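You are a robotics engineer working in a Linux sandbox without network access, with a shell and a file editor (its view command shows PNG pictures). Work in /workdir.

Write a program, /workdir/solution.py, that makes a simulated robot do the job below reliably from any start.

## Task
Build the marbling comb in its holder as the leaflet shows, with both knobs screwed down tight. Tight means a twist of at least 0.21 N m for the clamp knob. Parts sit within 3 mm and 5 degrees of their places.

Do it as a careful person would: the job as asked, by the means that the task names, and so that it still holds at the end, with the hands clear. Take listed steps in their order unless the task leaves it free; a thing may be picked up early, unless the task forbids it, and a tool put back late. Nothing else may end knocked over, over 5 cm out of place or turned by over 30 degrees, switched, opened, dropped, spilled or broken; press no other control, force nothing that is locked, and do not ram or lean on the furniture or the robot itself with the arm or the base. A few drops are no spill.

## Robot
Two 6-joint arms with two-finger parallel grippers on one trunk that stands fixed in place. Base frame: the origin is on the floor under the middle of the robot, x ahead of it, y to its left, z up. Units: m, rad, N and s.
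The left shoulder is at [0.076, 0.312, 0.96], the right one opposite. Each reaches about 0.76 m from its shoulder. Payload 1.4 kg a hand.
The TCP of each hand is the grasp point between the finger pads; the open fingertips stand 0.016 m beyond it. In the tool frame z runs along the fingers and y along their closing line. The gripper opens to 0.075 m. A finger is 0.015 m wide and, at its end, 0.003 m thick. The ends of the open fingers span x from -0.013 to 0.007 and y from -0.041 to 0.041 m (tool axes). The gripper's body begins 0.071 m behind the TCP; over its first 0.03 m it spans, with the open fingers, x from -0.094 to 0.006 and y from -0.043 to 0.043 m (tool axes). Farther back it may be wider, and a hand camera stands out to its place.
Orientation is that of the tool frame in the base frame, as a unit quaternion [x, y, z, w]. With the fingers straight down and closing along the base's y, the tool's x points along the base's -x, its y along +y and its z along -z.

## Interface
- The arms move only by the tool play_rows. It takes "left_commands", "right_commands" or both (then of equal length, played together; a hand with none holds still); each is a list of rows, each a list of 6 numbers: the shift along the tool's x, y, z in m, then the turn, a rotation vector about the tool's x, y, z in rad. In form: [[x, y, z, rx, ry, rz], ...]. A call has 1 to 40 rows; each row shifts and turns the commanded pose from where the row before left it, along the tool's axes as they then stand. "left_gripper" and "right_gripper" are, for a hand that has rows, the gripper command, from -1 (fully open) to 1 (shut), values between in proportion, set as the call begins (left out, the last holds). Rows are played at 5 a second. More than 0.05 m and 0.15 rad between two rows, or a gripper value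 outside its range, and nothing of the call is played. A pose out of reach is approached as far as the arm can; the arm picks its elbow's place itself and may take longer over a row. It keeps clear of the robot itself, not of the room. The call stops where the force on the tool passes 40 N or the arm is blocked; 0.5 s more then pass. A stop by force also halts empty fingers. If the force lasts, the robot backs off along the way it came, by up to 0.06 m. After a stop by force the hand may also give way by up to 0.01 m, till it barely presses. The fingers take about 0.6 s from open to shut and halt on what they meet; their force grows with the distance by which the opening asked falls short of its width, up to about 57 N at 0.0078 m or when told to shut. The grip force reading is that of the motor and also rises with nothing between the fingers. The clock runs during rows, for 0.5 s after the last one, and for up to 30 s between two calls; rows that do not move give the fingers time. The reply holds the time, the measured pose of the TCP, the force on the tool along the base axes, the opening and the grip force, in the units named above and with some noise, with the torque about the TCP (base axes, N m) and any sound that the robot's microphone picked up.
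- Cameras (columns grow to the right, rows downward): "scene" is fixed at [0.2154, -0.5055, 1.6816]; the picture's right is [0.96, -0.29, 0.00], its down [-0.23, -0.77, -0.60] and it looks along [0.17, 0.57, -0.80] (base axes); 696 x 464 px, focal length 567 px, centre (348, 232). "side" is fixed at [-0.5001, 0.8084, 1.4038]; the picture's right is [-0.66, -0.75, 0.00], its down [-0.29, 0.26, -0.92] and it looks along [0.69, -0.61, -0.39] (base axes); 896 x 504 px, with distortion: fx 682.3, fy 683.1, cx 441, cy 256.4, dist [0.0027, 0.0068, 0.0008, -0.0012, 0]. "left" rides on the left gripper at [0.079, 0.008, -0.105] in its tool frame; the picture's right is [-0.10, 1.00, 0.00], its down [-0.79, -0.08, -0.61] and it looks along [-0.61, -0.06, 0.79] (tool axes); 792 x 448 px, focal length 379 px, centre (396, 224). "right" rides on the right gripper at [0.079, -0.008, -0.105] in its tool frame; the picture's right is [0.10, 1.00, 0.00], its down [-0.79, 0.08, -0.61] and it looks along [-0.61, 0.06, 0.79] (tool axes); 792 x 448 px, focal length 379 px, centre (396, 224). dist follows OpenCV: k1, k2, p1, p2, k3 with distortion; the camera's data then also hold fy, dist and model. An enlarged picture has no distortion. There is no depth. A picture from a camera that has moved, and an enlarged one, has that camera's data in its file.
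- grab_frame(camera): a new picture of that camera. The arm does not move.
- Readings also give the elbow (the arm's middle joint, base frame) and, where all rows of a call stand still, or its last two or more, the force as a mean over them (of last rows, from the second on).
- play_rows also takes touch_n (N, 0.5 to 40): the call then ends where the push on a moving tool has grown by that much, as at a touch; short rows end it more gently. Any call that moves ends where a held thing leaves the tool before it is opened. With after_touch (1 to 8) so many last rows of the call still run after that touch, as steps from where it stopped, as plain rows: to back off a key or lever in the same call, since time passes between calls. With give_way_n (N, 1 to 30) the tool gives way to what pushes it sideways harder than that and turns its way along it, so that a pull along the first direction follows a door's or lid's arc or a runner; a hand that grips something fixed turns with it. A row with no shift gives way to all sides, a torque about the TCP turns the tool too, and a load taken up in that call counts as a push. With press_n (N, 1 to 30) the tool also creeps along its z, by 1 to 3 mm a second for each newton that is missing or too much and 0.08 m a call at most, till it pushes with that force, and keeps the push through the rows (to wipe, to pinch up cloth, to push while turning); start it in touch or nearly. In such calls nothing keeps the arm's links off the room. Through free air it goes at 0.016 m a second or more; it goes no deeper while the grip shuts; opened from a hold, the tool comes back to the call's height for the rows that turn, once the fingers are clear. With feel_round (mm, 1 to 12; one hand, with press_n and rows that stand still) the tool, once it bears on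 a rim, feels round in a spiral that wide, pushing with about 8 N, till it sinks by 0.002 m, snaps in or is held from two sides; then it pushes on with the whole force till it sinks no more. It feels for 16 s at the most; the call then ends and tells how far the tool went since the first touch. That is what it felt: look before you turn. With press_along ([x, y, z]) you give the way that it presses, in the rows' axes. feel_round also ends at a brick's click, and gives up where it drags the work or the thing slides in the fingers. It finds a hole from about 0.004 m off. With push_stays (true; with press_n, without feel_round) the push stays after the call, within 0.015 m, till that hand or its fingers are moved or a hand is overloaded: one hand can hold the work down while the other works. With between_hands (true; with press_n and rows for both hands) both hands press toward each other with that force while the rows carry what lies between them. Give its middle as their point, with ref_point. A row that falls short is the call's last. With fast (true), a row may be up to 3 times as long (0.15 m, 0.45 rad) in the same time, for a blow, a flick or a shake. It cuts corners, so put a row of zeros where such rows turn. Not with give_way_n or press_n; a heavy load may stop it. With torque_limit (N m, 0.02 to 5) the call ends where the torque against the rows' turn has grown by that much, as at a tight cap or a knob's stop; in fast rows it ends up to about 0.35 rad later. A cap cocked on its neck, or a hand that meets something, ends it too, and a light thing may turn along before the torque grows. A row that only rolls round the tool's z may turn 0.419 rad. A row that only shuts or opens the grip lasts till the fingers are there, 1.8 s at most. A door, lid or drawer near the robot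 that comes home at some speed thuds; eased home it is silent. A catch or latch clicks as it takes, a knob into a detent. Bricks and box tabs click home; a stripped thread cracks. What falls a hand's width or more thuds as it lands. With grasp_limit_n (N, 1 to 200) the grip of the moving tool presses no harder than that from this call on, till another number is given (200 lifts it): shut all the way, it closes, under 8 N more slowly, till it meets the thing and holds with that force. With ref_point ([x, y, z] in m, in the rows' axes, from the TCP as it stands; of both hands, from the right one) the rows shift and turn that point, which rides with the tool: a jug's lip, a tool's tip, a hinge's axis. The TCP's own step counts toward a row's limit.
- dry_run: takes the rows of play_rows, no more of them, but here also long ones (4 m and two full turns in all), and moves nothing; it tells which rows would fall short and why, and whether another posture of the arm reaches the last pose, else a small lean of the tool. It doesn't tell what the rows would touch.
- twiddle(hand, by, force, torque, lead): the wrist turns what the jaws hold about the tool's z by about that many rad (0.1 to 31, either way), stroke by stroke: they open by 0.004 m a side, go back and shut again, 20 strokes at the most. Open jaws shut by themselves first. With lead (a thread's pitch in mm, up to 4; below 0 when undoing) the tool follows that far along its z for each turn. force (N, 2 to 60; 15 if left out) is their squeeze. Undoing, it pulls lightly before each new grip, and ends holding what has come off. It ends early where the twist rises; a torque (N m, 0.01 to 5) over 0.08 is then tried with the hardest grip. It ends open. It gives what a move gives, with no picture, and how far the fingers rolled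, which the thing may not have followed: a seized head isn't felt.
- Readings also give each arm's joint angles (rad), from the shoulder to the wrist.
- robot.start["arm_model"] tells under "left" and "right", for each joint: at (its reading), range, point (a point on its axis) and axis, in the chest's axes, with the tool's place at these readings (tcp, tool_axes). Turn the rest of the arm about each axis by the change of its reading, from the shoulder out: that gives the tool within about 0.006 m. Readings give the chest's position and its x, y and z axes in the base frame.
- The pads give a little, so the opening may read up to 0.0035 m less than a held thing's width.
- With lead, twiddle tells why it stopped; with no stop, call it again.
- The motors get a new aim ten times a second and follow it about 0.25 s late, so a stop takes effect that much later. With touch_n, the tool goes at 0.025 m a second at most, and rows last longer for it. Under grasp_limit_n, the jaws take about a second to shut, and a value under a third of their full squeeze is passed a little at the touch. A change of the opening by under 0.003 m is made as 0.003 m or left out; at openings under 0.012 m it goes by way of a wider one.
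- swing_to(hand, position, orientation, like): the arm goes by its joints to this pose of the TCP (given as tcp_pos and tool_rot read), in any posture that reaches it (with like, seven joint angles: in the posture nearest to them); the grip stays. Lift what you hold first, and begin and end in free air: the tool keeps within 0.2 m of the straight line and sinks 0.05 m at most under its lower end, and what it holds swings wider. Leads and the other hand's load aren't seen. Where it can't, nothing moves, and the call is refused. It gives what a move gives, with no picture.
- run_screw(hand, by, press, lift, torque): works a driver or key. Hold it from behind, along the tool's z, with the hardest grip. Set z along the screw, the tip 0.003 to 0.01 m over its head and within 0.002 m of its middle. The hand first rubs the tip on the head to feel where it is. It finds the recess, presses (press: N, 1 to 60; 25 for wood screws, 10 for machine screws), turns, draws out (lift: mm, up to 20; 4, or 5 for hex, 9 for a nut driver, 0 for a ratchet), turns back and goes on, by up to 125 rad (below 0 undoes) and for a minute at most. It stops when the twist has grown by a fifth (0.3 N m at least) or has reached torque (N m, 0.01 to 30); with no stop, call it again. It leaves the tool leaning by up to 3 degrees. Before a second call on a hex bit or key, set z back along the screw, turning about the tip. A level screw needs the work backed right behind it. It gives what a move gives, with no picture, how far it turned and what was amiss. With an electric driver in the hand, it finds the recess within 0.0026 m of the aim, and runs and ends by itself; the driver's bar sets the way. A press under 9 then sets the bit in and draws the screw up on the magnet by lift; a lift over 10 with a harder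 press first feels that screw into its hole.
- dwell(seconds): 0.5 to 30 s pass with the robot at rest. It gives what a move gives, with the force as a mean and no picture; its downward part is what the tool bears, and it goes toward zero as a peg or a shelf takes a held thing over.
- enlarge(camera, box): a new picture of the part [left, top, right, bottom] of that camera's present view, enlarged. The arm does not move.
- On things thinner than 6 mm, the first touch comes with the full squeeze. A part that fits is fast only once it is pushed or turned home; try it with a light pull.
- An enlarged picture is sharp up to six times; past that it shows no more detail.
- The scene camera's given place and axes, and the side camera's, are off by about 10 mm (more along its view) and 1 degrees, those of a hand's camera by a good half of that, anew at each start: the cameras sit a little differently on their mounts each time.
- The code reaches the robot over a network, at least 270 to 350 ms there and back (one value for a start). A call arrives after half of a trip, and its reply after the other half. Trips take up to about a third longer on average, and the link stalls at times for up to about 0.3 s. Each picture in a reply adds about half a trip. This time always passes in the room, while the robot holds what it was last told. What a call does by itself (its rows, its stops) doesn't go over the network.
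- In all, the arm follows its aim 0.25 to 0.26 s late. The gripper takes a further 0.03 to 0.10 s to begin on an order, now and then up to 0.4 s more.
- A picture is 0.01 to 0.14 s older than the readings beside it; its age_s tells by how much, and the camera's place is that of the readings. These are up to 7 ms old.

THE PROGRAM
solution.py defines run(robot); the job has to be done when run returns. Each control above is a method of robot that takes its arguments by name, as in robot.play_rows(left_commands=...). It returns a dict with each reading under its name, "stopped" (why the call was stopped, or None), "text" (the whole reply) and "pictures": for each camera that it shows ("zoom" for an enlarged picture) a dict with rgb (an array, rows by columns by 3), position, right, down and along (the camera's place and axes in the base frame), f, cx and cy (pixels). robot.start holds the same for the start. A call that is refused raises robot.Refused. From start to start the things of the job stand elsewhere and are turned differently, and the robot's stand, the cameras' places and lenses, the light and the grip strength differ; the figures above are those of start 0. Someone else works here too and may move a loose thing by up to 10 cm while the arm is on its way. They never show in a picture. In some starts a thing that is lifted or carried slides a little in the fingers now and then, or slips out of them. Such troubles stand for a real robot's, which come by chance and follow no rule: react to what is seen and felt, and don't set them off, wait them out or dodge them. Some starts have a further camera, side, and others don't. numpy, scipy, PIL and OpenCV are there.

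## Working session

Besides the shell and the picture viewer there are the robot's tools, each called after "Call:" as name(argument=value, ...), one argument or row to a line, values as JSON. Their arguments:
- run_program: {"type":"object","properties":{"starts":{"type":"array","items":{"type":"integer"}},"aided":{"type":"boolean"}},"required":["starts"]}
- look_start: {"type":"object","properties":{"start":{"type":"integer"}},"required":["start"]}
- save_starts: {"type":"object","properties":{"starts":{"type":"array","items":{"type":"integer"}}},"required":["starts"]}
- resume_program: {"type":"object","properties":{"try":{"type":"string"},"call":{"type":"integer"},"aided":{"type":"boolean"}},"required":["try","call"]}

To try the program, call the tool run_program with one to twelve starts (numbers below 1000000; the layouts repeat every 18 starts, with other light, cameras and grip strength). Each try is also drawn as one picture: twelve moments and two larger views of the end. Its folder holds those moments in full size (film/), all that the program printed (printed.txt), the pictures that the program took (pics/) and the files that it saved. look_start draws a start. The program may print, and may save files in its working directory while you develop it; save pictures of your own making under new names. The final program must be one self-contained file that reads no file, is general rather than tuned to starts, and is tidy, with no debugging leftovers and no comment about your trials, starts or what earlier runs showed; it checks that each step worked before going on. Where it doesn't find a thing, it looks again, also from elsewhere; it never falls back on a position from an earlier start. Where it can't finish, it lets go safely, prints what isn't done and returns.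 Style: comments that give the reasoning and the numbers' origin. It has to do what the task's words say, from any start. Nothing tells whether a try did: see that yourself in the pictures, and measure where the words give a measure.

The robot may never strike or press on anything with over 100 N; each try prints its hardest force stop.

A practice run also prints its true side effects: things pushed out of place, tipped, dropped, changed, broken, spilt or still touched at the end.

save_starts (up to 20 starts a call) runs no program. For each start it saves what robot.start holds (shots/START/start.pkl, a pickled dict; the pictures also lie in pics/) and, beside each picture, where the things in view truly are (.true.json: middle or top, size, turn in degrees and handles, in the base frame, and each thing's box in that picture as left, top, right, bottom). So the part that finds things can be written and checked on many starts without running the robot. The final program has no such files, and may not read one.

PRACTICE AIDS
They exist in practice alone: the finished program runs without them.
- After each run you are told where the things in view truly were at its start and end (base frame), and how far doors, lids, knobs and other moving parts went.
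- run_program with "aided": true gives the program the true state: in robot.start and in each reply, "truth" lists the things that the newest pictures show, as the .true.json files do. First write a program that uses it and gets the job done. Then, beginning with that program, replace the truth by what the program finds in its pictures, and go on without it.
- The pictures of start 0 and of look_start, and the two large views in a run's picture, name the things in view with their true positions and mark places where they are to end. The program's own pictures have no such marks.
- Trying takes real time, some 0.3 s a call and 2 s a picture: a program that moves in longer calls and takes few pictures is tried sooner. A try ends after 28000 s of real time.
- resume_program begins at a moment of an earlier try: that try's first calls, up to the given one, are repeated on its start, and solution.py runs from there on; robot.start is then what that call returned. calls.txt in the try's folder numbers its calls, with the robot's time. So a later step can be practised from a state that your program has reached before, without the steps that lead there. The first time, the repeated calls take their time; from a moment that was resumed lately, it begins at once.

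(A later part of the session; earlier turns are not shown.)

```bash
cd /workdir && cat src/05_dev.py src/10_geometry.py src/20_vision.py
```

```text
import pickle as _pickle, time as _time, os as _os  # DEV
import numpy as _np  # DEV
_np.set_printoptions(precision=4, suppress=True, linewidth=200)  # DEV
_LOG = None  # DEV
_VIEWS = []  # DEV
_ONLINE = [False]  # DEV
def note(*a):  # DEV
    global _LOG  # DEV
    if not _ONLINE[0]: return print(*a) if _os.environ.get('V') else None  # DEV
    _LOG = _LOG or open('log.txt', 'w')  # DEV
    print(*a, file=_LOG, flush=True)  # DEV
def keep_view(v, mount):  # DEV
    _VIEWS.append(dict(side=v.side, angles=v.angles, opening=v.opening, p=v.pose.p, R=v.pose.R, white=v.white, mount=(mount.p, mount.R)))  # DEV
    v.number = len(_VIEWS) - 1; note('view', v.number)  # DEV
    if _ONLINE[0]: _pickle.dump(_VIEWS, open('views.pkl', 'wb'))  # DEV
def dump_views(name, views, **more):  # DEV
    _pickle.dump(dict(views=[dict(side=v.side, p=v.pose.p, R=v.pose.R, f=v.f, c=v.centre, white=v.white, covered=_np.packbits(v.covered), rgb=v.rgb) for v in views], **more), open(name, 'wb'))  # DEV
UNITS = _np.r_[[1e-3] * 3, [_np.pi / 180] * 3]  # DEV
_KEPT = []  # DEV
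def keep(view, *things):  # DEV
    _KEPT.append((view.number, [(t.shape.name, t.pose.p, t.pose.R) for t in things]))  # DEV
    if _ONLINE[0]: _pickle.dump(_KEPT, open('kept.pkl', 'wb'))  # DEV
class Counting:  # DEV
    def __init__(s, robot): s.robot, s.start, s.Refused, s.calls = robot, robot.start, robot.Refused, 0  # DEV
    def __getattr__(s, name):  # DEV
        def call(**k):  # DEV
            s.calls += 1; s.last = getattr(s.robot, name)(**k); return s.last  # DEV
        return call  # DEV
def checkpoint(b, name):  # DEV
    P = lambda T: (_np.array(T.p), _np.array(T.R)); T = lambda t: t and (t.shape.name, P(t.pose))  # DEV
    calls = getattr(b.arms['left'].robot, 'calls', 0); note('CHECKPOINT', name, calls)  # DEV
    arms = {h: dict(offsets=a.offsets, white=a.white, width=a.width, picture_shift=a.picture_shift, mount=P(a.mount), aim=P(a.aim), load=T(a.load), lens={k: v for k, v in a.lens.items() if k != 'rgb'}) for h, a in b.arms.items()}  # DEV
    if _ONLINE[0]: _pickle.dump(dict(calls=calls, arms=arms, holder=P(b.holder.pose), loose=list(map(T, b.loose)), fitted=list(map(T, b.fitted)), leaflet=T(b.leaflet), at_work=[a.side for a in b.at_work]), open(f'state_{name}.pkl', 'wb'))  # DEV
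def restore(kind, robot, d):  # DEV
    S = {x.name: x for x in list(globals().values()) if isinstance(x, Shape)}; T = lambda t: t and Thing(S[t[0]], Pose(*t[1]))  # DEV
    robot.start = dict(robot.dwell(seconds=0.5), pictures={h: dict(a['lens'], rgb=_np.full((448, 792, 3), 128, _np.uint8)) for h, a in d['arms'].items()})  # DEV
    b = kind(robot); robot.calls += d['calls']  # DEV
    for h, a in d['arms'].items(): vars(b.arms[h]).update(a, mount=Pose(*a['mount']), aim=Pose(*a['aim']), load=T(a['load']), lens=robot.start['pictures'][h])  # DEV
    b.calibration.holder, b.loose, b.fitted, b.leaflet, b.at_work = Pose(*d['holder']), list(map(T, d['loose'])), list(map(T, d['fitted'])), T(d['leaflet']), {b.arms[h] for h in d['at_work']}  # DEV
    return b  # DEV
import collections
import functools
import itertools

import cv2
import numpy as np
from scipy.optimize import linear_sum_assignment
from scipy.spatial import cKDTree
from scipy.spatial.transform import Rotation

MM = 1e-3
DEG = np.pi / 180
UP = np.array([0.0, 0.0, 1.0])
SIDE = {"left": 1, "right": -1}


class Trouble(Exception):
    """A step did not work; the caller looks again and tries anew."""


# ---------------------------------------------------------------- geometry

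def unit(v):
    v = np.asarray(v, float)
    return v / np.maximum(np.linalg.norm(v, axis=-1, keepdims=True), 1e-12)


def norm(v):
    return np.linalg.norm(v, axis=-1)


def turn(vector):
    """Rotation matrices of rotation vectors."""
    vector = np.asarray(vector, float)
    matrices = Rotation.from_rotvec(vector.reshape(-1, 3)).as_matrix()
    return matrices.reshape(vector.shape + (3,))


def turn_vector(matrix):
    return Rotation.from_matrix(matrix.reshape(-1, 3, 3)).as_rotvec().reshape(matrix.shape[:-1])


def about(axis, angle):
    """Rotation matrices about the x (0), y (1) or z (2) axis."""
    return turn(np.multiply.outer(angle, np.eye(3)[axis]))


def wrap(angle, period=2 * np.pi):
    return (angle + period / 2) % period - period / 2


def bearing(v):
    return np.arctan2(v[..., 1], v[..., 0])


def grid(*axes):
    return np.stack(np.meshgrid(*axes, indexing="ij"), -1).reshape(-1, len(axes))


class Pose:
    """A rigid placement, or a stack of them; `@` applies it to a pose or to points."""

    def __init__(self, p=(0, 0, 0), R=np.eye(3)):
        p, R = np.asarray(p, float), np.asarray(R, float)
        stack = np.broadcast_shapes(p.shape[:-1], R.shape[:-2])
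        self.p, self.R = np.broadcast_to(p, stack + (3,)), np.broadcast_to(R, stack + (3, 3))

    def __matmul__(self, other):
        if isinstance(other, Pose):
            return Pose(self.p + (self.R @ other.p[..., None])[..., 0], self.R @ other.R)
        points = np.asarray(other, float)
        if points.ndim == 1:
            return self.p + self.R @ points
        return points @ np.swapaxes(self.R, -1, -2) + self.p[..., None, :]

    def __add__(self, shift):
        return Pose(self.p + shift, self.R)

    def __getitem__(self, index):
        return Pose(self.p[index], self.R[index])

    @property
    def inv(self):
        back = np.swapaxes(self.R, -1, -2)
        return Pose(-(back @ self.p[..., None])[..., 0], back)

    @property
    def yaw(self):
        return bearing(self.R[..., 0])

    def turned(self, vector, centre):
        """This pose swung by a rotation vector round a fixed point."""
        R = turn(vector)
        return Pose(centre + (R @ (self.p - centre)[..., None])[..., 0], R @ self.R)

    def minus(self, other):
        """Shift and rotation vector that lead from the other pose to this one."""
        return np.concatenate([self.p - other.p, turn_vector(self.R @ np.swapaxes(other.R, -1, -2))], -1)


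def level(p, yaw=0.0):
    return Pose(p, about(2, yaw))


def hand_turn(heading, tilt):
    """Tool axes with a level closing line and the fingers tilted from straight down toward `heading`."""
    return about(2, heading) @ about(1, np.pi - np.asarray(tilt))


def jacobian(function, x):
    here = function(x)
    return np.column_stack([(function(x + 1e-6 * e) - here) / 1e-6 for e in np.eye(len(x))])


def gauss_newton(residuals, x, steps=4):
    """Least squares on residuals given in standard deviations (those beyond 3 count ever less).

    Returns the solution and its covariance.
    """
    x = np.array(x, float)
    for _ in range(steps):
        r = residuals(x)
        J = jacobian(residuals, x)
        weighted = J.T / np.hypot(1, r / 3)
        x -= np.linalg.solve(weighted @ J, weighted @ r)
    return x, np.linalg.inv(weighted @ J)


RANDOM = np.random.default_rng(0)


def anneal(score, spread, count=3000, rounds=7):
    """The best-scoring vector within +-spread, by random search in shrinking steps."""
    spread = np.asarray(spread, float)
    x = RANDOM.uniform(-1, 1, (4 * count, len(spread))) * spread
    for k in range(rounds):
        best = x[np.argsort(-score(x))[:60]]
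        x = best[RANDOM.integers(60, size=count)] + RANDOM.normal(size=(count, len(spread))) * spread * 0.2 * 0.6 ** k
        x[:60] = best
    scores = score(x)
    return x[scores.argmax()], scores.max()


# ---------------------------------------------------------------- solids
# A solid gives the edges that a camera at `eye` sees (points and tangents), tells which
# points it hides, and how far points are from it.

def line_points(a, b, step):
    n = max(2, int(round(norm(b - a) / step)))
    return a + (np.arange(n)[:, None] + 0.5) / n * (b - a), np.tile(unit(b - a), (n, 1))


def spaced(a, b, step=5 * MM):
    return np.linspace(a, b, int(np.linalg.norm(b - a) / step) + 2)


def arc_points(centre, radius, first, last, step):
    n = max(4, int(round((last - first) * radius / step)))
    a = first + (last - first) * (np.arange(n) + 0.5) / n
    return centre + radius * np.c_[np.cos(a), np.sin(a), 0 * a], np.c_[-np.sin(a), np.cos(a), 0 * a]


def polygon(radius, corners, centre=(0, 0)):
    """A regular polygon whose flats are `radius` from its middle, one of them facing +x."""
    a = 2 * np.pi * (np.arange(corners) + 0.5) / corners
    return np.c_[np.cos(a), np.sin(a)] * radius / np.cos(np.pi / corners) + centre


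class Prism:
    """An upright prism on a convex, counter-clockwise polygon."""

    def __init__(self, corners, foot, top, step=6 * MM):
        self.corners, self.foot, self.top, self.step = np.array(corners, float), foot, top, step
        sides = unit(np.roll(self.corners, -1, 0) - self.corners)
        outward = np.c_[sides[:, 1], -sides[:, 0], np.zeros(len(sides))]
        self.normals = np.vstack([outward, UP, -UP])
        self.offsets = np.r_[(outward[:, :2] * self.corners).sum(1), top, -foot]

    def edges(self, eye):
        facing, n, found = self.normals @ eye > self.offsets, len(self.corners), []
        for i in range(n):
            a, b = self.corners[i], self.corners[(i + 1) % n]
            for other, start, end in ((n, np.r_[a, self.top], np.r_[b, self.top]),
                                      (n + 1, np.r_[a, self.foot], np.r_[b, self.foot]),
                                      ((i - 1) % n, np.r_[a, self.foot], np.r_[a, self.top])):
                if facing[i] or facing[other]:
                    found.append(line_points(start, end, self.step))
        return found

    def hides(self, eye, points, margin):
        room, speed = self.offsets + margin - points @ self.normals.T, (eye - points) @ self.normals.T
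        t = room / np.where(np.abs(speed) < 1e-12, 1e-12, speed)
        return np.where(speed < 0, t, 0).max(1).clip(0) < np.where(speed >= 0, t, 1).min(1).clip(None, 1)

    def distance(self, points):
        beyond = points @ self.normals.T - self.offsets
        side, end = beyond[..., :-2].max(-1), beyond[..., -2:].max(-1)
        return np.where((side > 0) & (end > 0), np.hypot(side, end), np.maximum(side, end))

    def skin(self):
        """Points on the sides and top, 5 mm apart at most: too close for a fingertip to pass between."""
        ring = np.vstack([spaced(a, b) for a, b in zip(self.corners, np.roll(self.corners, -1, 0))])
        top = grid(*map(spaced, self.corners.min(0), self.corners.max(0)), [self.top])
        sides = [np.c_[ring, np.full(len(ring), z)] for z in spaced(self.foot, self.top)]
        return np.vstack(sides + [top[self.distance(top) < 1e-6]])


def box(xs, ys, zs, step=6):
    """A box from its extents in mm."""
    (x0, x1), (y0, y1), (z0, z1) = (np.sort(v) * MM for v in (xs, ys, zs))
    return Prism([(x0, y0), (x1, y0), (x1, y1), (x0, y1)], z0, z1, step * MM)


class Rod(Prism):
    """An upright cylinder, or a cone with two radii (foot, top); sizes in mm."""

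    def __init__(self, radii, zs, centre=(0, 0), rims=(True, True), step=1.0):
        self.radii, self.rims = np.broadcast_to(radii, 2) * MM, rims
        self.centre = np.r_[centre, 0] * MM
        outline = polygon(0.97 * self.radii.min(), 12, self.centre[:2])
        super().__init__(outline, zs[0] * MM, zs[1] * MM, step * MM)

    def edges(self, eye):
        v, found = eye - self.centre, []
        slope = (self.radii[1] - self.radii[0]) / (self.top - self.foot)
        cosine = (self.radii[0] + slope * (v[2] - self.foot)) / np.hypot(v[0], v[1])
        facing, half = bearing(v), np.arccos(np.clip(cosine, -1, 1))
        ends = self.centre + self.foot * UP, self.centre + self.top * UP
        if abs(cosine) < 1:
            for a in (facing - half, facing + half):
                out = np.array([np.cos(a), np.sin(a), 0])
                found.append(line_points(ends[0] + self.radii[0] * out, ends[1] + self.radii[1] * out, self.step))
        for end, radius, whole, drawn in zip(ends, self.radii, (v[2] < self.foot, v[2] > self.top), self.rims):
            seen = np.pi if whole else half
            if drawn and seen > 0:
                found.append(arc_points(end, radius, facing - seen, facing + seen, self.step))
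        return found


class Mark:
    """Something that shows edges but has no body."""

    def hides(self, eye, points, margin):
        return np.zeros(len(points), bool)

    def distance(self, points):
        return np.ones(points.shape[:-1])

    def skin(self):
        return np.zeros((0, 3))


class Hole(Mark):
    """The rim of a hole in a top face; sizes in mm."""

    def __init__(self, centre, radius):
        self.centre, self.radius = np.array(centre) * MM, radius * MM

    def edges(self, eye):
        return [arc_points(self.centre, self.radius, 0, 2 * np.pi, 0.8 * MM)] if eye[2] > self.centre[2] else []


class Wire(Mark):
    """A line through given points that shows as an edge from wherever it is looked at."""

    def __init__(self, points, step):
        self.points, self.step = points, step

    def edges(self, eye):
        return [line_points(a, b, self.step) for a, b in zip(self.points, self.points[1:])]


class Shape:
    """Solids that make up one kind of thing, and patches (colour, points) that help to find it."""

    def __init__(self, name, solids, patches=()):
        self.name, self.solids, self.patches = name, solids, patches
        skin = np.vstack([solid.skin() for solid in solids])
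        self.skin = skin[np.unique((skin / (1.5 * MM)).round(), axis=0, return_index=True)[1]]


class Thing:
    """A shape at a pose."""

    def __init__(self, shape, pose):
        self.shape, self.pose = shape, pose

    def at(self, pose):
        return Thing(self.shape, pose)

    def hides(self, eye, points, margin=0.7 * MM):
        back = self.pose.inv
        eye, points = back @ eye, back @ points
        return np.any([solid.hides(eye, points, margin) for solid in self.shape.solids], 0)

    def distance(self, points):
        points = self.pose.inv @ points
        return np.min([solid.distance(points) for solid in self.shape.solids], 0)

# ---------------------------------------------------------------- pictures

class View:
    """A picture with the pose of its camera (x to the right, y down, z along the view)."""

    def __init__(self, picture, pose=None, white=None):
        self.rgb, self.f = picture["rgb"], picture["f"]
        self.centre = np.array([picture["cx"], picture["cy"]]) - 0.5
        self.size = np.array(self.rgb.shape[1::-1])
        axes = np.column_stack([picture["right"], picture["down"], picture["along"]])
        self.pose = pose or Pose(picture["position"], turn(turn_vector(axes)))
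        self.covered = np.zeros(self.rgb.shape[:2], bool)
        self.white = self.find_white() if white is None else white
        self.layers = {}

    def find_white(self):
        """The colour of the bright, neutral surfaces: it takes out exposure and colour cast."""
        pixels = self.rgb[:self.size[1] * 6 // 10:4, ::4].reshape(-1, 3) + 4.0
        neutral = np.abs(np.diff(np.log(pixels))).max(1) < 0.2
        neutral &= pixels[:, 1] > 0.5 * np.percentile(pixels[:, 1], 80)
        return np.median(pixels[neutral] if neutral.any() else pixels, 0)

    def project(self, points):
        local = self.pose.inv @ points
        return self.centre + self.f * local[..., :2] / np.maximum(local[..., 2:], MM)

    def ray(self, pixels):
        flat = (np.asarray(pixels, float) - self.centre) / self.f
        return np.concatenate([flat, np.ones_like(flat[..., :1])], -1) @ self.pose.R.T

    def on_level(self, pixels, height):
        ray = self.ray(pixels)
        return self.pose.p + ray * (height - self.pose.p[2]) / np.minimum(ray[..., 2:], -1e-3)

    def shows(self, pixels, margin=2):
        """Whether pixels lie in the picture and are not behind the fingers."""
        inside = np.all((pixels >= margin) & (pixels <= self.size - 1 - margin), -1)
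        at = np.where(inside[..., None], pixels + 0.5, 0).astype(int)
        return inside & ~self.covered[at[..., 1], at[..., 0]]

    def layer(self, name):
        """The smoothed picture ("rgb"), its "tint", the way its "edges" run, or its match with a named colour."""
        if name not in self.layers:
            if name == "rgb":
                image = cv2.GaussianBlur(self.rgb.astype(np.float32), (0, 0), 0.7)
            elif name == "tint":
                red, green, blue = np.moveaxis(np.log((self.layer("rgb") + 4) / self.white), -1, 0)
                image = np.dstack([red - green, green - blue, green])
            elif name == "edges":  # doubled angles, so that blurring keeps lines and cancels speckle
                dx, dy = (cv2.Sobel(np.sqrt(self.layer("rgb")), -1, *order) for order in ((1, 0), (0, 1)))
                strength = (dx * dx + dy * dy).sum(-1, keepdims=True)
                image = np.dstack([(dx * dx - dy * dy).sum(-1), 2 * (dx * dy).sum(-1)]) / (strength + 6)
                image = 2 * cv2.GaussianBlur(image, (0, 0), 2.5)
            elif name.startswith("not "):
                image = 1 - self.layer(name[4:])
            else:
                tint, spread = COLOURS[name]
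                image = np.exp(-0.5 * (((self.layer("tint") - tint) / spread) ** 2).sum(-1) ** 2 / 4)
            self.layers[name] = image.astype(np.float32)
        return self.layers[name]

    def sample(self, name, pixels):
        image, flat = self.layer(name), np.asarray(pixels, np.float32).reshape(-1, 2)
        rows = np.resize(flat, (len(flat) // 1000 + 1, 1000, 2))  # cv2.remap takes no long rows
        values = cv2.remap(image, rows, None, cv2.INTER_LINEAR, borderMode=cv2.BORDER_REPLICATE)
        return values.reshape((-1,) + image.shape[2:])[:len(flat)].reshape(np.shape(pixels)[:-1] + image.shape[2:])


def outline(view, thing, others=()):
    """Points and tangents, in the thing's frame, of those of its edges that the view shows."""
    eye = thing.pose.inv @ view.pose.p
    points, tangents = map(np.concatenate, zip(*[edge for solid in thing.shape.solids for edge in solid.edges(eye)]))
    placed = thing.pose @ points
    seen = view.shows(view.project(placed), 3) & ~thing.hides(view.pose.p, placed, -0.3 * MM)
    for other in others:
        seen[seen] = ~other.hides(view.pose.p, placed[seen])
    return points[seen], tangents[seen]


def find_edges(view, points, tangents, reach):
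    """Across each outline point: its normal, and the place and strength of up to three steps in colour."""
    pixels = view.project(points)
    along = unit(view.project(points + 1e-4 * tangents) - pixels)
    normals = np.c_[-along[:, 1], along[:, 0]]
    steps = np.arange(-reach - 1.5, reach + 1.6, 0.5)
    scan = pixels[:, None] + steps[:, None] * normals[:, None]
    colours = sum(view.sample("rgb", scan + k * along[:, None]) for k in (-1, 0, 1)) / 3
    slope = norm(colours[:, 2:] - colours[:, :-2])
    before, here, after = slope[:, :-2], slope[:, 1:-1], slope[:, 2:]
    peak = (here >= before) & (here > after) & (here > np.maximum(2.5, 0.2 * slope.max(1, keepdims=True)))
    places = steps[2:-2] + 0.25 * (before - after) / np.minimum(before - 2 * here + after, -1e-6)
    best = np.argsort(-(peak * np.sqrt(here) * np.exp(-0.5 * (places / reach) ** 2)), 1)[:, :3]
    places, strengths = (np.take_along_axis(v, best, 1) for v in (places, here * peak))
    return normals, (pixels * normals).sum(1)[:, None] + places, strengths


Fit = collections.namedtuple("Fit", "pose share count score information")


def as_root(spread):
    return np.diag(spread) if np.ndim(spread) == 1 else spread


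def track(views, thing, spread, reaches=(6, 4, 2.5), others=(), pivot=None, start=None):
    """Pulls a thing's outline onto the edges in the views, beginning at `start` or at its own pose.

    `spread` is how far its own pose may be off (shift and turn round `pivot`, base axes; six standard
    deviations or a root of their covariance), and `reaches` how many pixels to search in each round.
    The fit tells what share and count of the outline's points then lie on an edge.
    """
    slack = max(1.0, views[0].f / 950)  # in a much enlarged picture, the models' own errors exceed a pixel
    root = as_root(spread)
    pose, stiffness = start or thing.pose, np.linalg.inv(root @ root.T)
    pivot = np.zeros(3) if pivot is None else thing.pose.inv @ pivot
    for reach in reaches:
        scans = []
        for view in views:
            points, tangents = outline(view, thing.at(pose), others)
            if len(points):
                scans.append((view, points) + find_edges(view, pose @ points, tangents @ pose.R.T, reach * slack))
        for step in range(1, 6):
            width, centre = slack * max(0.9, reach * 0.55 ** step), pose @ pivot
            drift = np.r_[centre - thing.pose @ pivot, pose.minus(thing.pose)[3:]]
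            information, pull, misses = stiffness.copy(), -stiffness @ drift, [[np.inf]]
            for view, points, normals, places, strengths in scans:
                placed = pose @ points
                local = view.pose.inv @ placed
                gaps = places - (view.project(placed) * normals).sum(1)[:, None]
                weights = np.minimum(strengths / 12, 1) / (1 + (gaps / width) ** 2) ** 2
                pick = np.arange(len(gaps)), weights.argmax(1)
                across = np.c_[normals, -(normals * local[:, :2]).sum(1) / local[:, 2]] * view.f / local[:, 2:]
                across = across @ view.pose.R.T
                J = np.c_[across, np.cross(placed - centre, across)]
                weighted = J.T * weights[pick] / width ** 2
                information += weighted @ J
                pull += weighted @ gaps[pick]
                misses.append(np.where(strengths[pick] > 0, np.abs(gaps[pick]) / slack, np.inf))
            change = np.linalg.solve(information, pull)
            pose = pose.turned(change[3:], centre) + change[:3]
    misses = np.concatenate(misses)
    score = np.mean(1 / (1 + misses ** 2)) - 0.003 * drift @ stiffness @ drift
    return Fit(pose, np.mean(misses < 1.2), np.sum(misses < 1.2), score, information)


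def polish(views, thing, spread, others, pivot, start, tries=10):
    """Tracks, then tries again from shaken poses: the few edges that tell a thing's range are easily mistaken."""
    root = as_root(spread)
    best = track(views, thing, root, (6, 4, 2.5), others, pivot, start)
    for _ in range(tries):
        shake = np.linalg.inv(best.information / 12 ** 2 + np.linalg.inv(root @ root.T))
        change = np.linalg.cholesky(shake) @ RANDOM.normal(size=6)
        start = best.pose.turned(change[3:], best.pose @ (thing.pose.inv @ pivot)) + change[:3]
        best = max(best, track(views, thing, root, (4, 2.5), others, pivot, start), key=lambda fit: fit.score)
    return best


def colour_match(view, poses, patches, unseen=0.3):
    """For a stack of poses of a thing: how well its patches show their colours."""
    total = 0
    for colour, points in patches:
        pixels = view.project(poses @ points)
        total = total + np.where(view.shows(pixels), view.sample(colour, pixels), unseen).mean(-1)
    return total / len(patches)


def locate(views, thing, spread, others=(), pivot=None, by_colour=True, tries=10):
    """Finds a thing that may be too far off for tracking: by its colours, then by the run of its edges."""
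    root, pivot, patches = as_root(spread), thing.pose.p if pivot is None else pivot, by_colour and thing.shape.patches

    def poses(x):
        change = x @ root.T
        return thing.pose.turned(change[..., 3:], pivot) + change[..., :3]

    def colours(x):
        return np.mean([colour_match(view, poses(x), patches) for view in views], 0) if patches else 0

    start = anneal(colours, [3] * 6, rounds=3)[0] if patches else np.zeros(6)
    probes = []
    for view in views:
        points, tangents = outline(view, thing.at(poses(start)), others)
        if len(points) > 10:
            pixels = view.project(poses(start) @ points)
            along = unit(view.project(poses(start) @ (points + 1e-4 * tangents)) - pixels)
            share = np.minimum(norm(np.diff(pixels, axis=0, append=pixels[-1:])), 6) ** 2
            pick = RANDOM.choice(len(points), 160 // len(views), p=share / share.sum())
            x, y = along[pick].T
            probes.append((view, points[pick], np.c_[y * y - x * x, -2 * x * y]))

    def score(x):
        total = colours(start + x) - 0.003 * ((start + x) ** 2).sum(-1)
        for view, points, ways in probes:
            pixels = view.project(poses(start + x) @ points)
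            total += ((view.sample("edges", pixels) * ways).sum(-1).clip(0) * view.shows(pixels)).mean(-1) / len(probes)
        return total

    change, _ = anneal(score, [1.5 if patches else 3] * 6, 1500, 8)
    return polish(views, thing, 1.5 * root, others, pivot, poses(start + change), tries)


class Scan:
    """Level maps of where a colour shows in all views at once: a thing stands out only at its own height."""

    STEP, CORNER, CELLS = 2 * MM, np.array([0.05, -0.8]), (500, 800)

    def __init__(self, views, screens):
        self.views, self.maps, self.masks = views, {}, []
        for view in views:
            hidden = view.covered.astype(np.uint8)
            for points in screens:
                ahead = points[(view.pose.inv @ points)[:, 2] > 0.02]
                if len(ahead):
                    cv2.fillConvexPoly(hidden, cv2.convexHull(view.project(ahead).round().astype(np.int32)), 1)
            self.masks.append(1 - hidden.astype(np.float32))

    def map(self, colour, height):
        key = colour, round(height / (4 * MM))
        if colour.startswith("not "):
            return 1 - self.map(colour[4:], height)
        if key not in self.maps:
            total, weight = np.zeros((2,) + self.CELLS, np.float32)
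            rows, columns = np.indices(self.CELLS, np.float32, sparse=True)
            for view, mask in zip(self.views, self.masks):
                lens = np.array([[view.f, 0, view.centre[0]], [0, view.f, view.centre[1]], [0, 0, 1]])
                corner = np.r_[self.CORNER, key[1] * 4 * MM] - view.pose.p
                H = lens @ view.pose.R.T @ np.column_stack([(0, self.STEP, 0), (self.STEP, 0, 0), corner])
                seen, match = (cv2.warpPerspective(image, H, self.CELLS[::-1], flags=cv2.WARP_INVERSE_MAP | cv2.INTER_LINEAR)
                               for image in (mask, view.layer(colour)))
                depth = H[2, 0] * columns + H[2, 1] * rows + H[2, 2]
                seen *= (depth > 0.05) * 0.3 / np.maximum(depth, 0.2)  # a view from 0.3 m counts as one
                total += seen * match
                weight += seen
            self.maps[key] = (total / (weight + 0.4)).ravel()
        return self.maps[key]

    def search(self, shape, rests, least, taken=()):
        """Yields (score, thing), best first, for a shape in any of the resting poses shifted over the table."""
        found = []
        for rest in rests:
            inner = np.zeros(self.CELLS, bool)
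            inner[100:-100, 100:-100] = True
            if len(shape.skin) > 500:  # large things can do with a coarser grid
                inner[::2] = inner[:, ::2] = False
            cells = np.flatnonzero(inner.ravel() & (self.map(shape.patches[0][0], rest.p[2]) > 0.3))
            score = 1
            for colour, points in shape.patches:
                placed = rest @ points
                shifts = (placed[:, :2] / self.STEP).round().astype(int) @ [self.CELLS[1], 1]
                maps = {z: self.map(colour, z) for z in set(placed[:, 2].round(3))}
                score = score * np.mean([maps[z][cells + k] for k, z in zip(shifts, placed[:, 2].round(3))], 0)
            found += [(score[k], cells[k], rest) for k in np.flatnonzero(score > least)]
        found.sort(key=lambda entry: -entry[0])
        poses = Pose(np.array([np.r_[self.CORNER + self.STEP * np.array(divmod(cell, self.CELLS[1])), rest.p[2]]
                               for _, cell, rest in found]).reshape(-1, 3), np.array([rest.R for *_, rest in found]).reshape(-1, 3, 3))
        cores = poses @ shape.patches[0][1][::len(shape.patches[0][1]) // 20 + 1]
        free = np.ones(len(found), bool)
        while True:
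            for thing in taken:  # no two things share their colour's patch
                free[free] = (thing.distance(cores[free]) < 6 * MM).mean(-1) < 0.15
            if not free.any():
                return
            taken = [Thing(shape, poses[free.argmax()])]
            yield found[free.argmax()][0], taken[0]
```

```bash
cd /workdir && cat src/25_parts.py src/30_arm.py
```

```text
# ---------------------------------------------------------------- the kit
# Sizes are in mm, from fitting each part's outline to calibrated pictures.

# Tints are log(red/green), log(green/blue) and log(green), each relative to the neutral surfaces;
# the second triple is how far shading and reflections move them.
COLOURS = {
    "pale wood": ((0.18, 0.33, -0.1), (0.05, 0.07, 0.35)),
    "wood": ((0.28, 0.38, -0.25), (0.08, 0.11, 0.4)),
    "dark wood": ((0.30, 0.22, -0.9), (0.09, 0.09, 0.4)),
    "neutral": ((0.0, 0.0, -0.1), (0.06, 0.07, 0.4)),
    "paper": ((0.01, 0.02, 0.4), (0.08, 0.1, 0.2)),
    "red": ((0.96, 0.02, -0.88), (0.24, 0.13, 0.7)),
    "blue": ((-0.47, -0.39, -0.45), (0.18, 0.12, 0.5)),
    "yellow": ((0.11, 1.05, -0.05), (0.09, 0.33, 0.5)),
    "black": ((0.0, -0.02, -1.2), (0.1, 0.12, 0.45)),
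}


def ring(radius, z, count=12):
    return np.c_[polygon(radius, count), np.full(count, z)] * MM


def board(half_x, half_y, z=0):
    """Patches of a wooden rectangle: wood just within its rim and none just beyond."""
    def rim(x, y):
        return np.r_[grid((-x, x), np.arange(-y, y, 12), [z]), grid(np.arange(-x, x, 4), (-y, y), [z])] * MM
    return [("wood", rim(half_x - 6, half_y - 6)), ("not wood", rim(half_x + 12, half_y + 12))]


# The pin bar's frame: origin in the middle of its top, x away from the robot, y along the bar.
BAR_HEIGHT = 71 * MM
STUD_Y, STUD_HEIGHT = 128, 38.7
STUD_TOPS = grid([0], (-STUD_Y, STUD_Y), [STUD_HEIGHT]) * MM
THICK_HOLES = [(12.5, 34 * (k + 0.5), 0) for k in range(-3, 3)]
THIN_HOLES = [(-12.5, 34 * k, 0) for k in range(-3, 4)]
PEG_HOLES = [(0, 153 * s, 0) for s in (-1, 1)]
BAR = Shape("pin bar", [box((-25.1, 25.1), (-180.1, 180.1), (-12, 0))]
            + [Rod(2.9, (0, STUD_HEIGHT), (0, s * STUD_Y), rims=(False, False), step=2) for s in (-1, 1)]
            + [Hole(c, r) for holes, r in ((THICK_HOLES, 2.56), (THIN_HOLES, 1.64), (PEG_HOLES, 4.08)) for c in holes])
HOLDER = Shape("holder", BAR.solids + [box((-39.5, 39.5), (-199.6, 199.6), (-71, -64.8), 10)]
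               + [box((-35.6, 35.6), (s * 166.7, s * 189.7), (-64.8, -2.4)) for s in (-1, 1)], [
    ("pale wood", grid((-20, 0, 20), np.linspace(-172, 172, 12), [0]) * MM),
    ("dark wood", np.r_[grid([-33], np.linspace(-190, 190, 14), [-65]), grid([-35], (-178, 178), (-50, -30, -10)),
                        grid((-20, 0, 20), (-185, 185), [-2])] * MM),
    ("neutral", np.r_[grid([-50], np.linspace(-190, 190, 12), [-71]), grid((-30, 0, 30), (-210, 210), [-2])] * MM)])

HEAD = 11  # the height of a pin's or peg's head; their origin is in the middle of the head, the tip below it


def headed(name, colour, head, shaft, blunt, length, point=5):
    """A pin or peg from the radii of its head, shaft and very tip, its length and the length of its point."""
    top, tip = HEAD / 2, HEAD / 2 - length
    shape = Shape(name, [Rod(head, (-top, top - 0.8), step=0.6),
                         Rod((head, head - 0.8), (top - 0.8, top), rims=(False, True), step=0.6),
                         Rod(shaft, (tip + point, -top), rims=(False, False)),
                         Rod((blunt, shaft), (tip, tip + point), rims=(True, False), step=0.3)],
                  [(colour, np.r_[ring(head - 2.5, 3, 6), ring(head - 2.5, -3, 6)]),
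                   ("not " + colour, np.r_[ring(head + 6, 0, 10), grid([0], [0], (-top - 9, top + 9)) * MM])])
    shape.colour, shape.head, shape.tip = colour, head * MM, tip * MM * UP
    return shape


THICK = headed("thick pin", "red", 6, 2.48, 0.6, 61)
THIN = headed("thin pin", "blue", 6, 1.5, 0.6, 61)
PEG = headed("guide peg", "yellow", 8, 4, 0.9, 43)
PEG.patches.append(("wood", grid([0], [0], np.linspace(-30, -14, 5)) * MM))

# A knob's origin is in the middle of its octagonal grip, under which sits a round boss.
KNOB = Shape("knob", [Prism(polygon(14.78 * MM, 8), -6 * MM, 6 * MM, MM), Hole((0, 0, 6), 3.28),
                      Rod(8, (-12, -6), rims=(True, False))],
             [("black", np.r_[ring(11, 4), ring(6, 0, 6)]), ("not black", ring(27, 0))])

# The origin of the strips and of a pin block is in the middle of their top face.
CORK_THICKNESS, CLAMP_THICKNESS, HANDLE_HEIGHT = 4, 11.5, 26.5
STRIP_HOLES = [Hole((0, s * STUD_Y, 0), 3.6) for s in (-1, 1)]
CORK = Shape("cork strip", [box((-22, 22), (-168, 168), (-CORK_THICKNESS, 0), 4)] + STRIP_HOLES, board(22, 168))
CLAMP = Shape("clamp bar", [box((-22, 22), (-168, 168), (-CLAMP_THICKNESS, 0), 4),
                            box((-8.5, 8.5), (-74, 74), (0, HANDLE_HEIGHT), 4)] + STRIP_HOLES, board(22, 168))
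BLOCK = Shape("pin block", [box((-36, 36), (-76, 76), (-26, 0), 4)], board(36, 76))
RACK_HEIGHT = 12
RACK = Shape("rack", [box((-63.5, 63.5), (s * 95, s * 107), (0, RACK_HEIGHT), 3) for s in (-1, 1)]
             + [box((-8, 8), (-95, 95), (0, 3), 4)])

# The leaflet's frame lies in its face, x across it and z up along it; it leans back from its foot.
LEAFLET_LEAN = 30 * DEG
LEAFLET = Shape("leaflet", [box((0, 1.5), (-210, 210), (0, 330), 8)],
                [("paper", np.r_[grid([0], (-205, 205), np.arange(10, 320, 20)), grid([0], np.arange(-200, 201, 20), (4, 14))] * MM),
                 ("not paper", np.r_[grid([0], (-222, 222), np.arange(10, 320, 20)), grid([-9], np.arange(-200, 201, 20), [-8])] * MM)])
LEAFLET.skin = grid([0], np.linspace(-210, 210, 36), np.linspace(0, 330, 28)) * MM  # no fingertip comes near it

# ---------------------------------------------------------------- the arms
# Link sizes and joint ranges are those of robot.start["arm_model"]. The six angles used here are:
# bearing, lean of the upper arm, bend of the elbow, bend of the wrist, side swing and roll.

UPPER_ARM, FOREARM, WRIST_LINK = 0.264, 0.25224, 0.074
WRIST_TO_TCP = np.array([0.044, 0, 0.1663])
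JOINT_LOW = np.array([-2.0, -1.5, 0.46, -1.27, -1.48, -2.02])  # the elbow is kept off its stretched, singular end
JOINT_HIGH = np.array([2.0, 2.0, 2.75, 1.74, 1.48, 2.02])


def arm_base(side):
    return np.array([0.06, 0.3 * SIDE[side], 0.96])


def forward(side, q):
    """The tool's pose at joint angles q."""
    leans = np.cumsum(q[..., 1:4], -1)
    out, up = (trig(leans) @ [UPPER_ARM, FOREARM, WRIST_LINK] for trig in (np.sin, np.cos))
    wrist = arm_base(side) + np.stack([(out + 0.02) * np.cos(q[..., 0]), (out + 0.02) * np.sin(q[..., 0]), up], -1)
    R = about(2, q[..., 0]) @ about(1, leans[..., 2]) @ about(0, -q[..., 4]) @ about(2, q[..., 5])
    return Pose(wrist + R @ WRIST_TO_TCP, R)


def inverse(side, pose):
    """The joint angles for a tool pose; out of reach the elbow's bend comes out negative."""
    wrist = pose.p - pose.R @ WRIST_TO_TCP - arm_base(side)
    R = about(2, -bearing(wrist)) @ pose.R
    last = np.arctan2(R[..., 0, 2], R[..., 2, 2]) % (2 * np.pi)
    out = norm(wrist[..., :2]) - 0.02 - WRIST_LINK * np.sin(last)
    up = wrist[..., 2] - WRIST_LINK * np.cos(last)
    cosine = (out ** 2 + up ** 2 - UPPER_ARM ** 2 - FOREARM ** 2) / (2 * UPPER_ARM * FOREARM)
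    bend = np.arccos(np.clip(cosine, -1, 1))
    lean = np.arctan2(out, up) - np.arctan2(FOREARM * np.sin(bend), UPPER_ARM + FOREARM * np.cos(bend))
    return np.stack([bearing(wrist), lean, bend + np.minimum(1 - cosine, 0), last - lean - bend,
                     np.arcsin(np.clip(R[..., 1, 2], -1, 1)), np.arctan2(R[..., 1, 0], R[..., 1, 1])], -1)


def nominal_mount(side):
    """The hand camera in the tool frame, as the robot gives it."""
    s = SIDE[side]
    axes = np.array([[-0.0975 * s, 0.9952, 0], [-0.7872, -0.0772 * s, -0.6119], [-0.609, -0.0596 * s, 0.791]])
    return Pose([0.0792, 0.0078 * s, -0.1047], turn(turn_vector(axes.T)))


# A finger's outline as its own camera sees it, in mm, with y counted outward from the pad.
FINGER_OUTLINE = np.array([(-41.5, 0.6, -31.4), (-6.2, -0.4, 13.8), (6.2, -0.2, 15.3), (8.0, 1.8, 13.6),
                           (8.3, 6.4, -13.5), (9.1, 21.2, -51.3)])
# Slices through a finger: z, far x, near x and thickness.
FINGER_SLICES = np.array([(15.5, -6, 5, 2), (12, -8, 8, 2.5), (4, -14, 8, 4), (-14, -27, 8.5, 6.5), (-34, -44, 9, 14),
                          (-52, -68, 9, 21.5), (-68, -94, 9, 30)])
CAMERA_RADIUS, CAMERA_BEHIND = 21, 9  # mm: a ball round the camera, its middle this far behind the lens


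def on_finger(points, finger, opening):
    return points * MM * [1, finger, 1] + [0, finger * opening / 2, 0]


def finger_cover(view, mount, opening):
    """The pixels that the hand's own fingers and their rail cover."""
    corners = [[(x, y, z) for x, y in ((far, 0), (near, 0), (near, thick))] for z, far, near, thick in FINGER_SLICES]
    corners.append([(-94, 0, -90), (9, 0, -90), (9, 30, -90)])
    pieces = [on_finger(np.array(a + b), s, opening) for s in (-1, 1) for a, b in zip(corners, corners[1:])]
    pieces.append(grid([8], (-60, 60), (-57, -90)) * MM)
    cover = np.zeros(view.covered.shape, np.uint8)
    for piece in pieces:
        pixels = view.project(view.pose @ mount.inv @ piece).clip(-9000, 9000)
        cv2.fillConvexPoly(cover, cv2.convexHull(pixels.round().astype(np.int32)), 1)
    return cv2.dilate(cover, np.ones((5, 5), np.uint8)) > 0


def hand_distance(points, opening, camera):
    """No more than the distance of points (tool frame) from the hand, whose sizes are in mm here."""
    x, y, z = np.moveaxis(points / MM, -1, 0)
    y = np.abs(y)
    far, near, thick = (np.interp(-z, -FINGER_SLICES[:, 0], FINGER_SLICES[:, k]) for k in (1, 2, 3))
    out = y - opening / 2 / MM
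    parts = [(0.8 * (far - x), x - near, -out, 0.92 * (out - thick), z - 15.5, -71 - z),  # the fingers
             (-94 - x, x - 9, y - 45, z + 68, -101 - z),  # their drive
             (np.hypot(x + 44, y) - 35, z + 101, -260 - z),  # the wrist
             (-x, x - 80, y - 18, z + 100, -140 - z),  # the camera's bracket
             (norm(points - camera) / MM - CAMERA_RADIUS,)]
    return functools.reduce(np.minimum, (functools.reduce(np.maximum, part) for part in parts)) * MM


def hand_corners(openings):
    """For each opening, the points of the hand, camera aside, that can be its lowest."""
    slices = np.array([(x, s * y, z, s) for z, far, near, thick in FINGER_SLICES for x in (far, near) for y in (0, thick) for s in (-1, 1)])
    corners = np.vstack([slices, grid((-94, 9), (-45, 45), (-68, -101), [0])])
    return corners[:, :3] * MM + np.multiply.outer(openings / 2, np.outer(corners[:, 3], [0, 1, 0]))


# A hand as the other hand has to reckon with it: fingers, drive, wrist and camera.
HAND = Shape("hand", [box((-45, 9), (-40, 40), (-35, 16)), box((-94, 9), (-48, 48), (-101, -35)),
                      box((-82, -6), (-38, 38), (-260, -101)), box((9, 108), (-32, 32), (-140, -85))])
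HAND.skin = HAND.skin[::5]


class Arm:
    """One arm. Poses are true poses in the base frame: the joints' offsets are put in and taken out here."""

    def __init__(self, robot, side):
        self.robot, self.side, self.base = robot, side, arm_base(side)
        self.offsets, self.mount, self.white = np.zeros(6), nominal_mount(side), None
        self.load, self.width = None, 0.0  # the thing held, in the tool frame, and the opening that it gave
        self.lens = robot.start["pictures"][side]
        self.take(robot.start)
        self.aim = self.read  # the pose last commanded, as the motors would read it
        # The place given with a picture is about a millimetre off the motors' readings, by a steady shift.
        self.picture_shift = (View(self.lens).pose @ nominal_mount(side).inv).p - self.read.p

    def take(self, reply):
        self.reply = reply
        self.read = Pose(reply[self.side + "_tcp_pos"], Rotation.from_quat(reply[self.side + "_tool_rot"]).as_matrix())
        self.opening = reply[self.side + "_opening"]
        self.force = np.array(reply.get(self.side + "_mean force", reply[self.side + "_ft_force"]))

    @property
    def pose(self):
        return forward(self.side, inverse(self.side, self.read) + self.offsets)

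    def held(self, pose=None):
        """The thing in the hand, where it is now or would be with the tool at a pose."""
        return self.load.at((pose or self.pose) @ self.load.pose)

    def check_load(self):
        if self.opening < self.width - 4 * MM:
            name, self.load = self.load.shape.name, None
            raise Trouble(f"a {name} has slipped out of the fingers")

    def joints(self, pose):
        return inverse(self.side, pose) - self.offsets

    def leeway(self, pose):
        """How far, in rad, the nearest joint stays from its limit at a pose (negative: out of reach)."""
        q = self.joints(pose)
        return np.minimum(q - JOINT_LOW, JOINT_HIGH - q).min(-1)

    def play(self, aims, opening=None, hold=0, **options):
        """Plays one row for each aim; returns why it stopped early, if it did."""
        aims = list(aims)
        aims += [aims[-1] if aims else self.aim] * hold
        if opening is not None:
            options[self.side + "_gripper"] = float(np.clip(1 - opening / 0.0375, -1, 1))
        for first in range(0, len(aims), 40):
            rows = []
            for aim in aims[first:first + 40]:
                step, self.aim = self.aim.inv @ aim, aim
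                rows.append(np.r_[step.p, turn_vector(step.R)].tolist())
            self.take(self.robot.play_rows(**{self.side + "_commands": rows}, **options))
            lag = self.aim.minus(self.read)
            note("play", self.side, self.reply["clock"], len(rows), self.pose.p, (lag[:3] / MM).round(1), (lag[3:] / DEG).round(1), self.force, self.opening, self.reply["stopped"] or "")  # DEV
            if self.reply["stopped"] or norm(lag[:3]) > 0.02:
                self.aim = self.read  # the robot has dropped its old aim
                return self.reply["stopped"] or "fell short"
        return None

    def swing(self, *poses, pace=1.0, **options):
        """Goes through poses on straight lines in joint space, which stay within the joints' ranges."""
        q, aims = inverse(self.side, self.aim), []
        for pose in poses:
            goal = self.joints(pose)
            fine = forward(self.side, np.linspace(q, goal, 21))
            steps = np.abs(fine[1:].minus(fine[:-1]))
            rows = 20 * max(norm(steps[:, :3]).max() / 0.046, norm(steps[:, 3:]).max() / 0.14) / pace
            aims += list(forward(self.side, np.linspace(q, goal, int(rows) + 2)[1:]))
            q = goal
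        return self.play(aims, **options)

    def command(self, pose):
        """What the motors read when the tool is truly at a pose."""
        return forward(self.side, self.joints(pose))

    def line(self, aim, pace=1.0, **options):
        """Moves the aim on a straight line."""
        start, change = self.aim, aim.minus(self.aim)
        rows = int(max(norm(change[:3]) / 0.046, norm(change[3:]) / 0.14) / pace) + 1
        steps = np.linspace(0, 1, rows + 1)[1:, None] * change
        return self.play(start.turned(steps[:, 3:], start.p) + steps[:, :3], **options)

    def shift(self, change, **options):
        """Moves the tool by a vector, keeping the strain with which the soft joints now follow their aim."""
        return self.line(self.aim_for(self.pose + change), **options)

    def aim_for(self, pose):
        """The aim that takes the tool to a pose if each joint trails its aim as it does now."""
        trail = inverse(self.side, self.aim) - inverse(self.side, self.read)
        return forward(self.side, self.joints(pose) + trail)

    def settle(self, goal, point=(0, 0, 0), within=(0.6 * MM, 1.2 * MM), tries=6, **options):
        """Corrects the aim till a point of the tool is where the goal pose has it, `within` (level, in height)."""
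        for attempt in range(tries + 1):
            error = self.pose @ point - goal @ point
            note("settle", (error / MM).round(1), (self.pose.minus(goal)[3:] / DEG).round(1))  # DEV
            if norm(error[:2]) < within[0] and abs(error[2]) < within[1]:
                return True
            if attempt == tries or self.line(self.aim_for(goal), hold=2, **options):
                return False

    def foresee(self, opening=None):
        """A view that only tells where points would show in a picture taken now."""
        view = View(self.lens, self.pose @ self.mount, self.white)
        view.covered = finger_cover(view, self.mount, self.opening if opening is None else opening)
        return view

    def look(self, at=None, width=None):
        """A picture from the hand's camera; enlarged to `width` metres round the point `at`, if given."""
        if at is None:
            picture = self.robot.grab_frame(camera=self.side)["pictures"][self.side]
        else:
            whole = self.foresee()
            half = np.array([1, 0.565]) * np.clip(whole.f * width / 2 / norm(at - whole.pose.p), 66, 390)
            middle = np.clip(whole.project(at), half, whole.size - half)
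            box_ = np.r_[middle - half, middle + half].tolist()
            picture = self.robot.enlarge(camera=self.side, box=box_)["pictures"]["zoom"]
        view = View(picture, white=None if at is None else self.white)
        read = view.pose @ nominal_mount(self.side).inv + -self.picture_shift
        note("look", self.side, (read.minus(self.read)[:3] / MM).round(2), (read.minus(self.read)[3:] / DEG).round(2))  # DEV
        self.read = read  # the arm creeps on for a second after a move, and this reading is the newer one
        view.side, view.angles, view.opening = self.side, inverse(self.side, read), self.opening
        self.place(view)
        keep_view(view, self.mount)  # DEV
        return view

    def place(self, view):
        """Gives a view its camera's pose by the present calibration."""
        view.pose = forward(self.side, view.angles + self.offsets) @ self.mount
        view.covered = finger_cover(view, self.mount, view.opening)

    def find_mount(self, views):
        """Finds where the camera truly sits from the open fingers' outline, dark against what lies behind."""
        wires = [Wire(on_finger(FINGER_OUTLINE, s, self.opening)[::s], 1.5 * MM) for s in (-1, 1)]
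        fingers = Thing(Shape("fingers", wires), Pose())
        for view in views:
            view.pose, view.covered = nominal_mount(self.side), np.zeros_like(view.covered)
        points, tangents = (v[::3] for v in outline(views[0], fingers))
        along = unit(views[0].project(points + 1e-4 * tangents) - views[0].project(points))
        outward = 3 * np.c_[along[:, 1], -along[:, 0]]

        def contrast(shifts):
            pixels = views[0].project(points + shifts[:, None])
            steps = [view.sample("tint", pixels + outward) - view.sample("tint", pixels - outward) for view in views]
            return np.clip(np.array(steps)[..., 2], -0.3, 0.3).mean((0, 2))

        shift, _ = anneal(contrast, [15 * MM] * 3, 1000)
        fit = track(views, fingers.at(Pose(shift)), [5 * MM] * 3 + [0.2 * DEG] * 3, (4, 3, 2))
        if fit.share > 0.85:
            self.mount = fit.pose.inv @ nominal_mount(self.side)
        for view in views:
            self.place(view)
        note("mount", self.side, fit.share, (self.mount.minus(nominal_mount(self.side)) / [MM, MM, MM, DEG, DEG, DEG]).round(2))  # DEV
        return fit.share > 0.85


class Calibration:
    """The holder's pose and both arms' offsets, fitted to all pictures of the holder so far.

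    The motors' readings are degrees off, but by offsets that stay put: with them the tool is known to
    under a millimetre. The unknowns are the holder (x, y, z, yaw) and, for each arm, six joint offsets
    and a small shift of the camera and turn round the TCP, of which the fingers' outline tells little.
    """

    USUAL = np.r_[0.6, 0, 0.811, 0, np.zeros(24)]
    SPREAD = np.r_[0.045, 0.045, 0.004, 0.04, np.tile([0.03, 0.012, 0.012, 0.05, 0.04, 0.04] + [0.0002] * 3 + [0.005] * 3, 2)]
    NOISE = np.diag([0.6 * MM] * 3 + [0.12 * DEG] * 3) ** 2  # what the joints' play leaves unexplained

    def __init__(self, arms):
        self.arms, self.x, self.covariance = arms, self.USUAL.copy(), np.diag(self.SPREAD ** 2)
        self.mounts, self.sightings = {}, {side: [] for side in arms}
        self.holder = level(self.x[:3])

    def unknowns(self, side, x):
        own = x[4:16] if side == "left" else x[16:]
        return own[:6], self.mounts[side].turned(own[9:], np.zeros(3)) + own[6:9]

    def add(self, view, fit):
        """Takes in one sighting of the holder, tracked round the camera's place."""
        whiten = np.linalg.cholesky(np.linalg.inv(4 * np.linalg.inv(fit.information) + self.NOISE)).T
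        camera, sightings = fit.pose.inv @ view.pose, self.sightings[view.side]
        sightings.append((view.angles, camera.p, camera.R, whiten))
        del sightings[8:-30]  # the first, widely spread ones and the latest
        stacks = {side: [np.array(v) for v in zip(*seen)] for side, seen in self.sightings.items() if seen}

        def residuals(x):
            parts = [(x - self.USUAL) / self.SPREAD]
            for side, (angles, p, R, whiten) in stacks.items():
                offsets, mount = self.unknowns(side, x)
                error = (level(x[:3], x[3]) @ Pose(p, R)).minus(forward(side, angles + offsets) @ mount)
                parts.append((whiten @ error[..., None]).ravel())
            return np.concatenate(parts)

        self.x, self.covariance = gauss_newton(residuals, self.x, 4 if len(sightings) < 6 else 1)
        self.holder = level(self.x[:3], self.x[3])
        for side in stacks:
            self.arms[side].offsets, self.arms[side].mount = self.unknowns(side, self.x)

    def doubt(self, view):
        """A root of the covariance with which the holder's pose round this view's camera is foreseen."""
        self.mounts.setdefault(view.side, self.arms[view.side].mount)

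        def camera(x):
            offsets, mount = self.unknowns(view.side, x)
            seen = self.holder @ level(x[:3], x[3]).inv @ forward(view.side, view.angles + offsets) @ mount
            return seen.minus(view.pose)

        J = jacobian(camera, self.x)
        return np.linalg.cholesky(J @ self.covariance @ J.T + 4 * self.NOISE)

    def sight(self, view, tries=4):
        """Finds the empty holder in a view from an arm that is not yet well known, and learns from it."""
        for _ in range(tries):
            if self.sightings[view.side] and len(outline(view, Thing(HOLDER, self.holder))[0]) < 250:
                break
            fit = locate([view], Thing(HOLDER, self.holder), self.doubt(view), pivot=view.pose.p, tries=0)
            note("sight", view.side, 0, round(fit.share, 2), fit.count)  # DEV
            if fit.share > 0.86 and fit.count > 250:
                self.add(view, fit)
                return True
        return False
```

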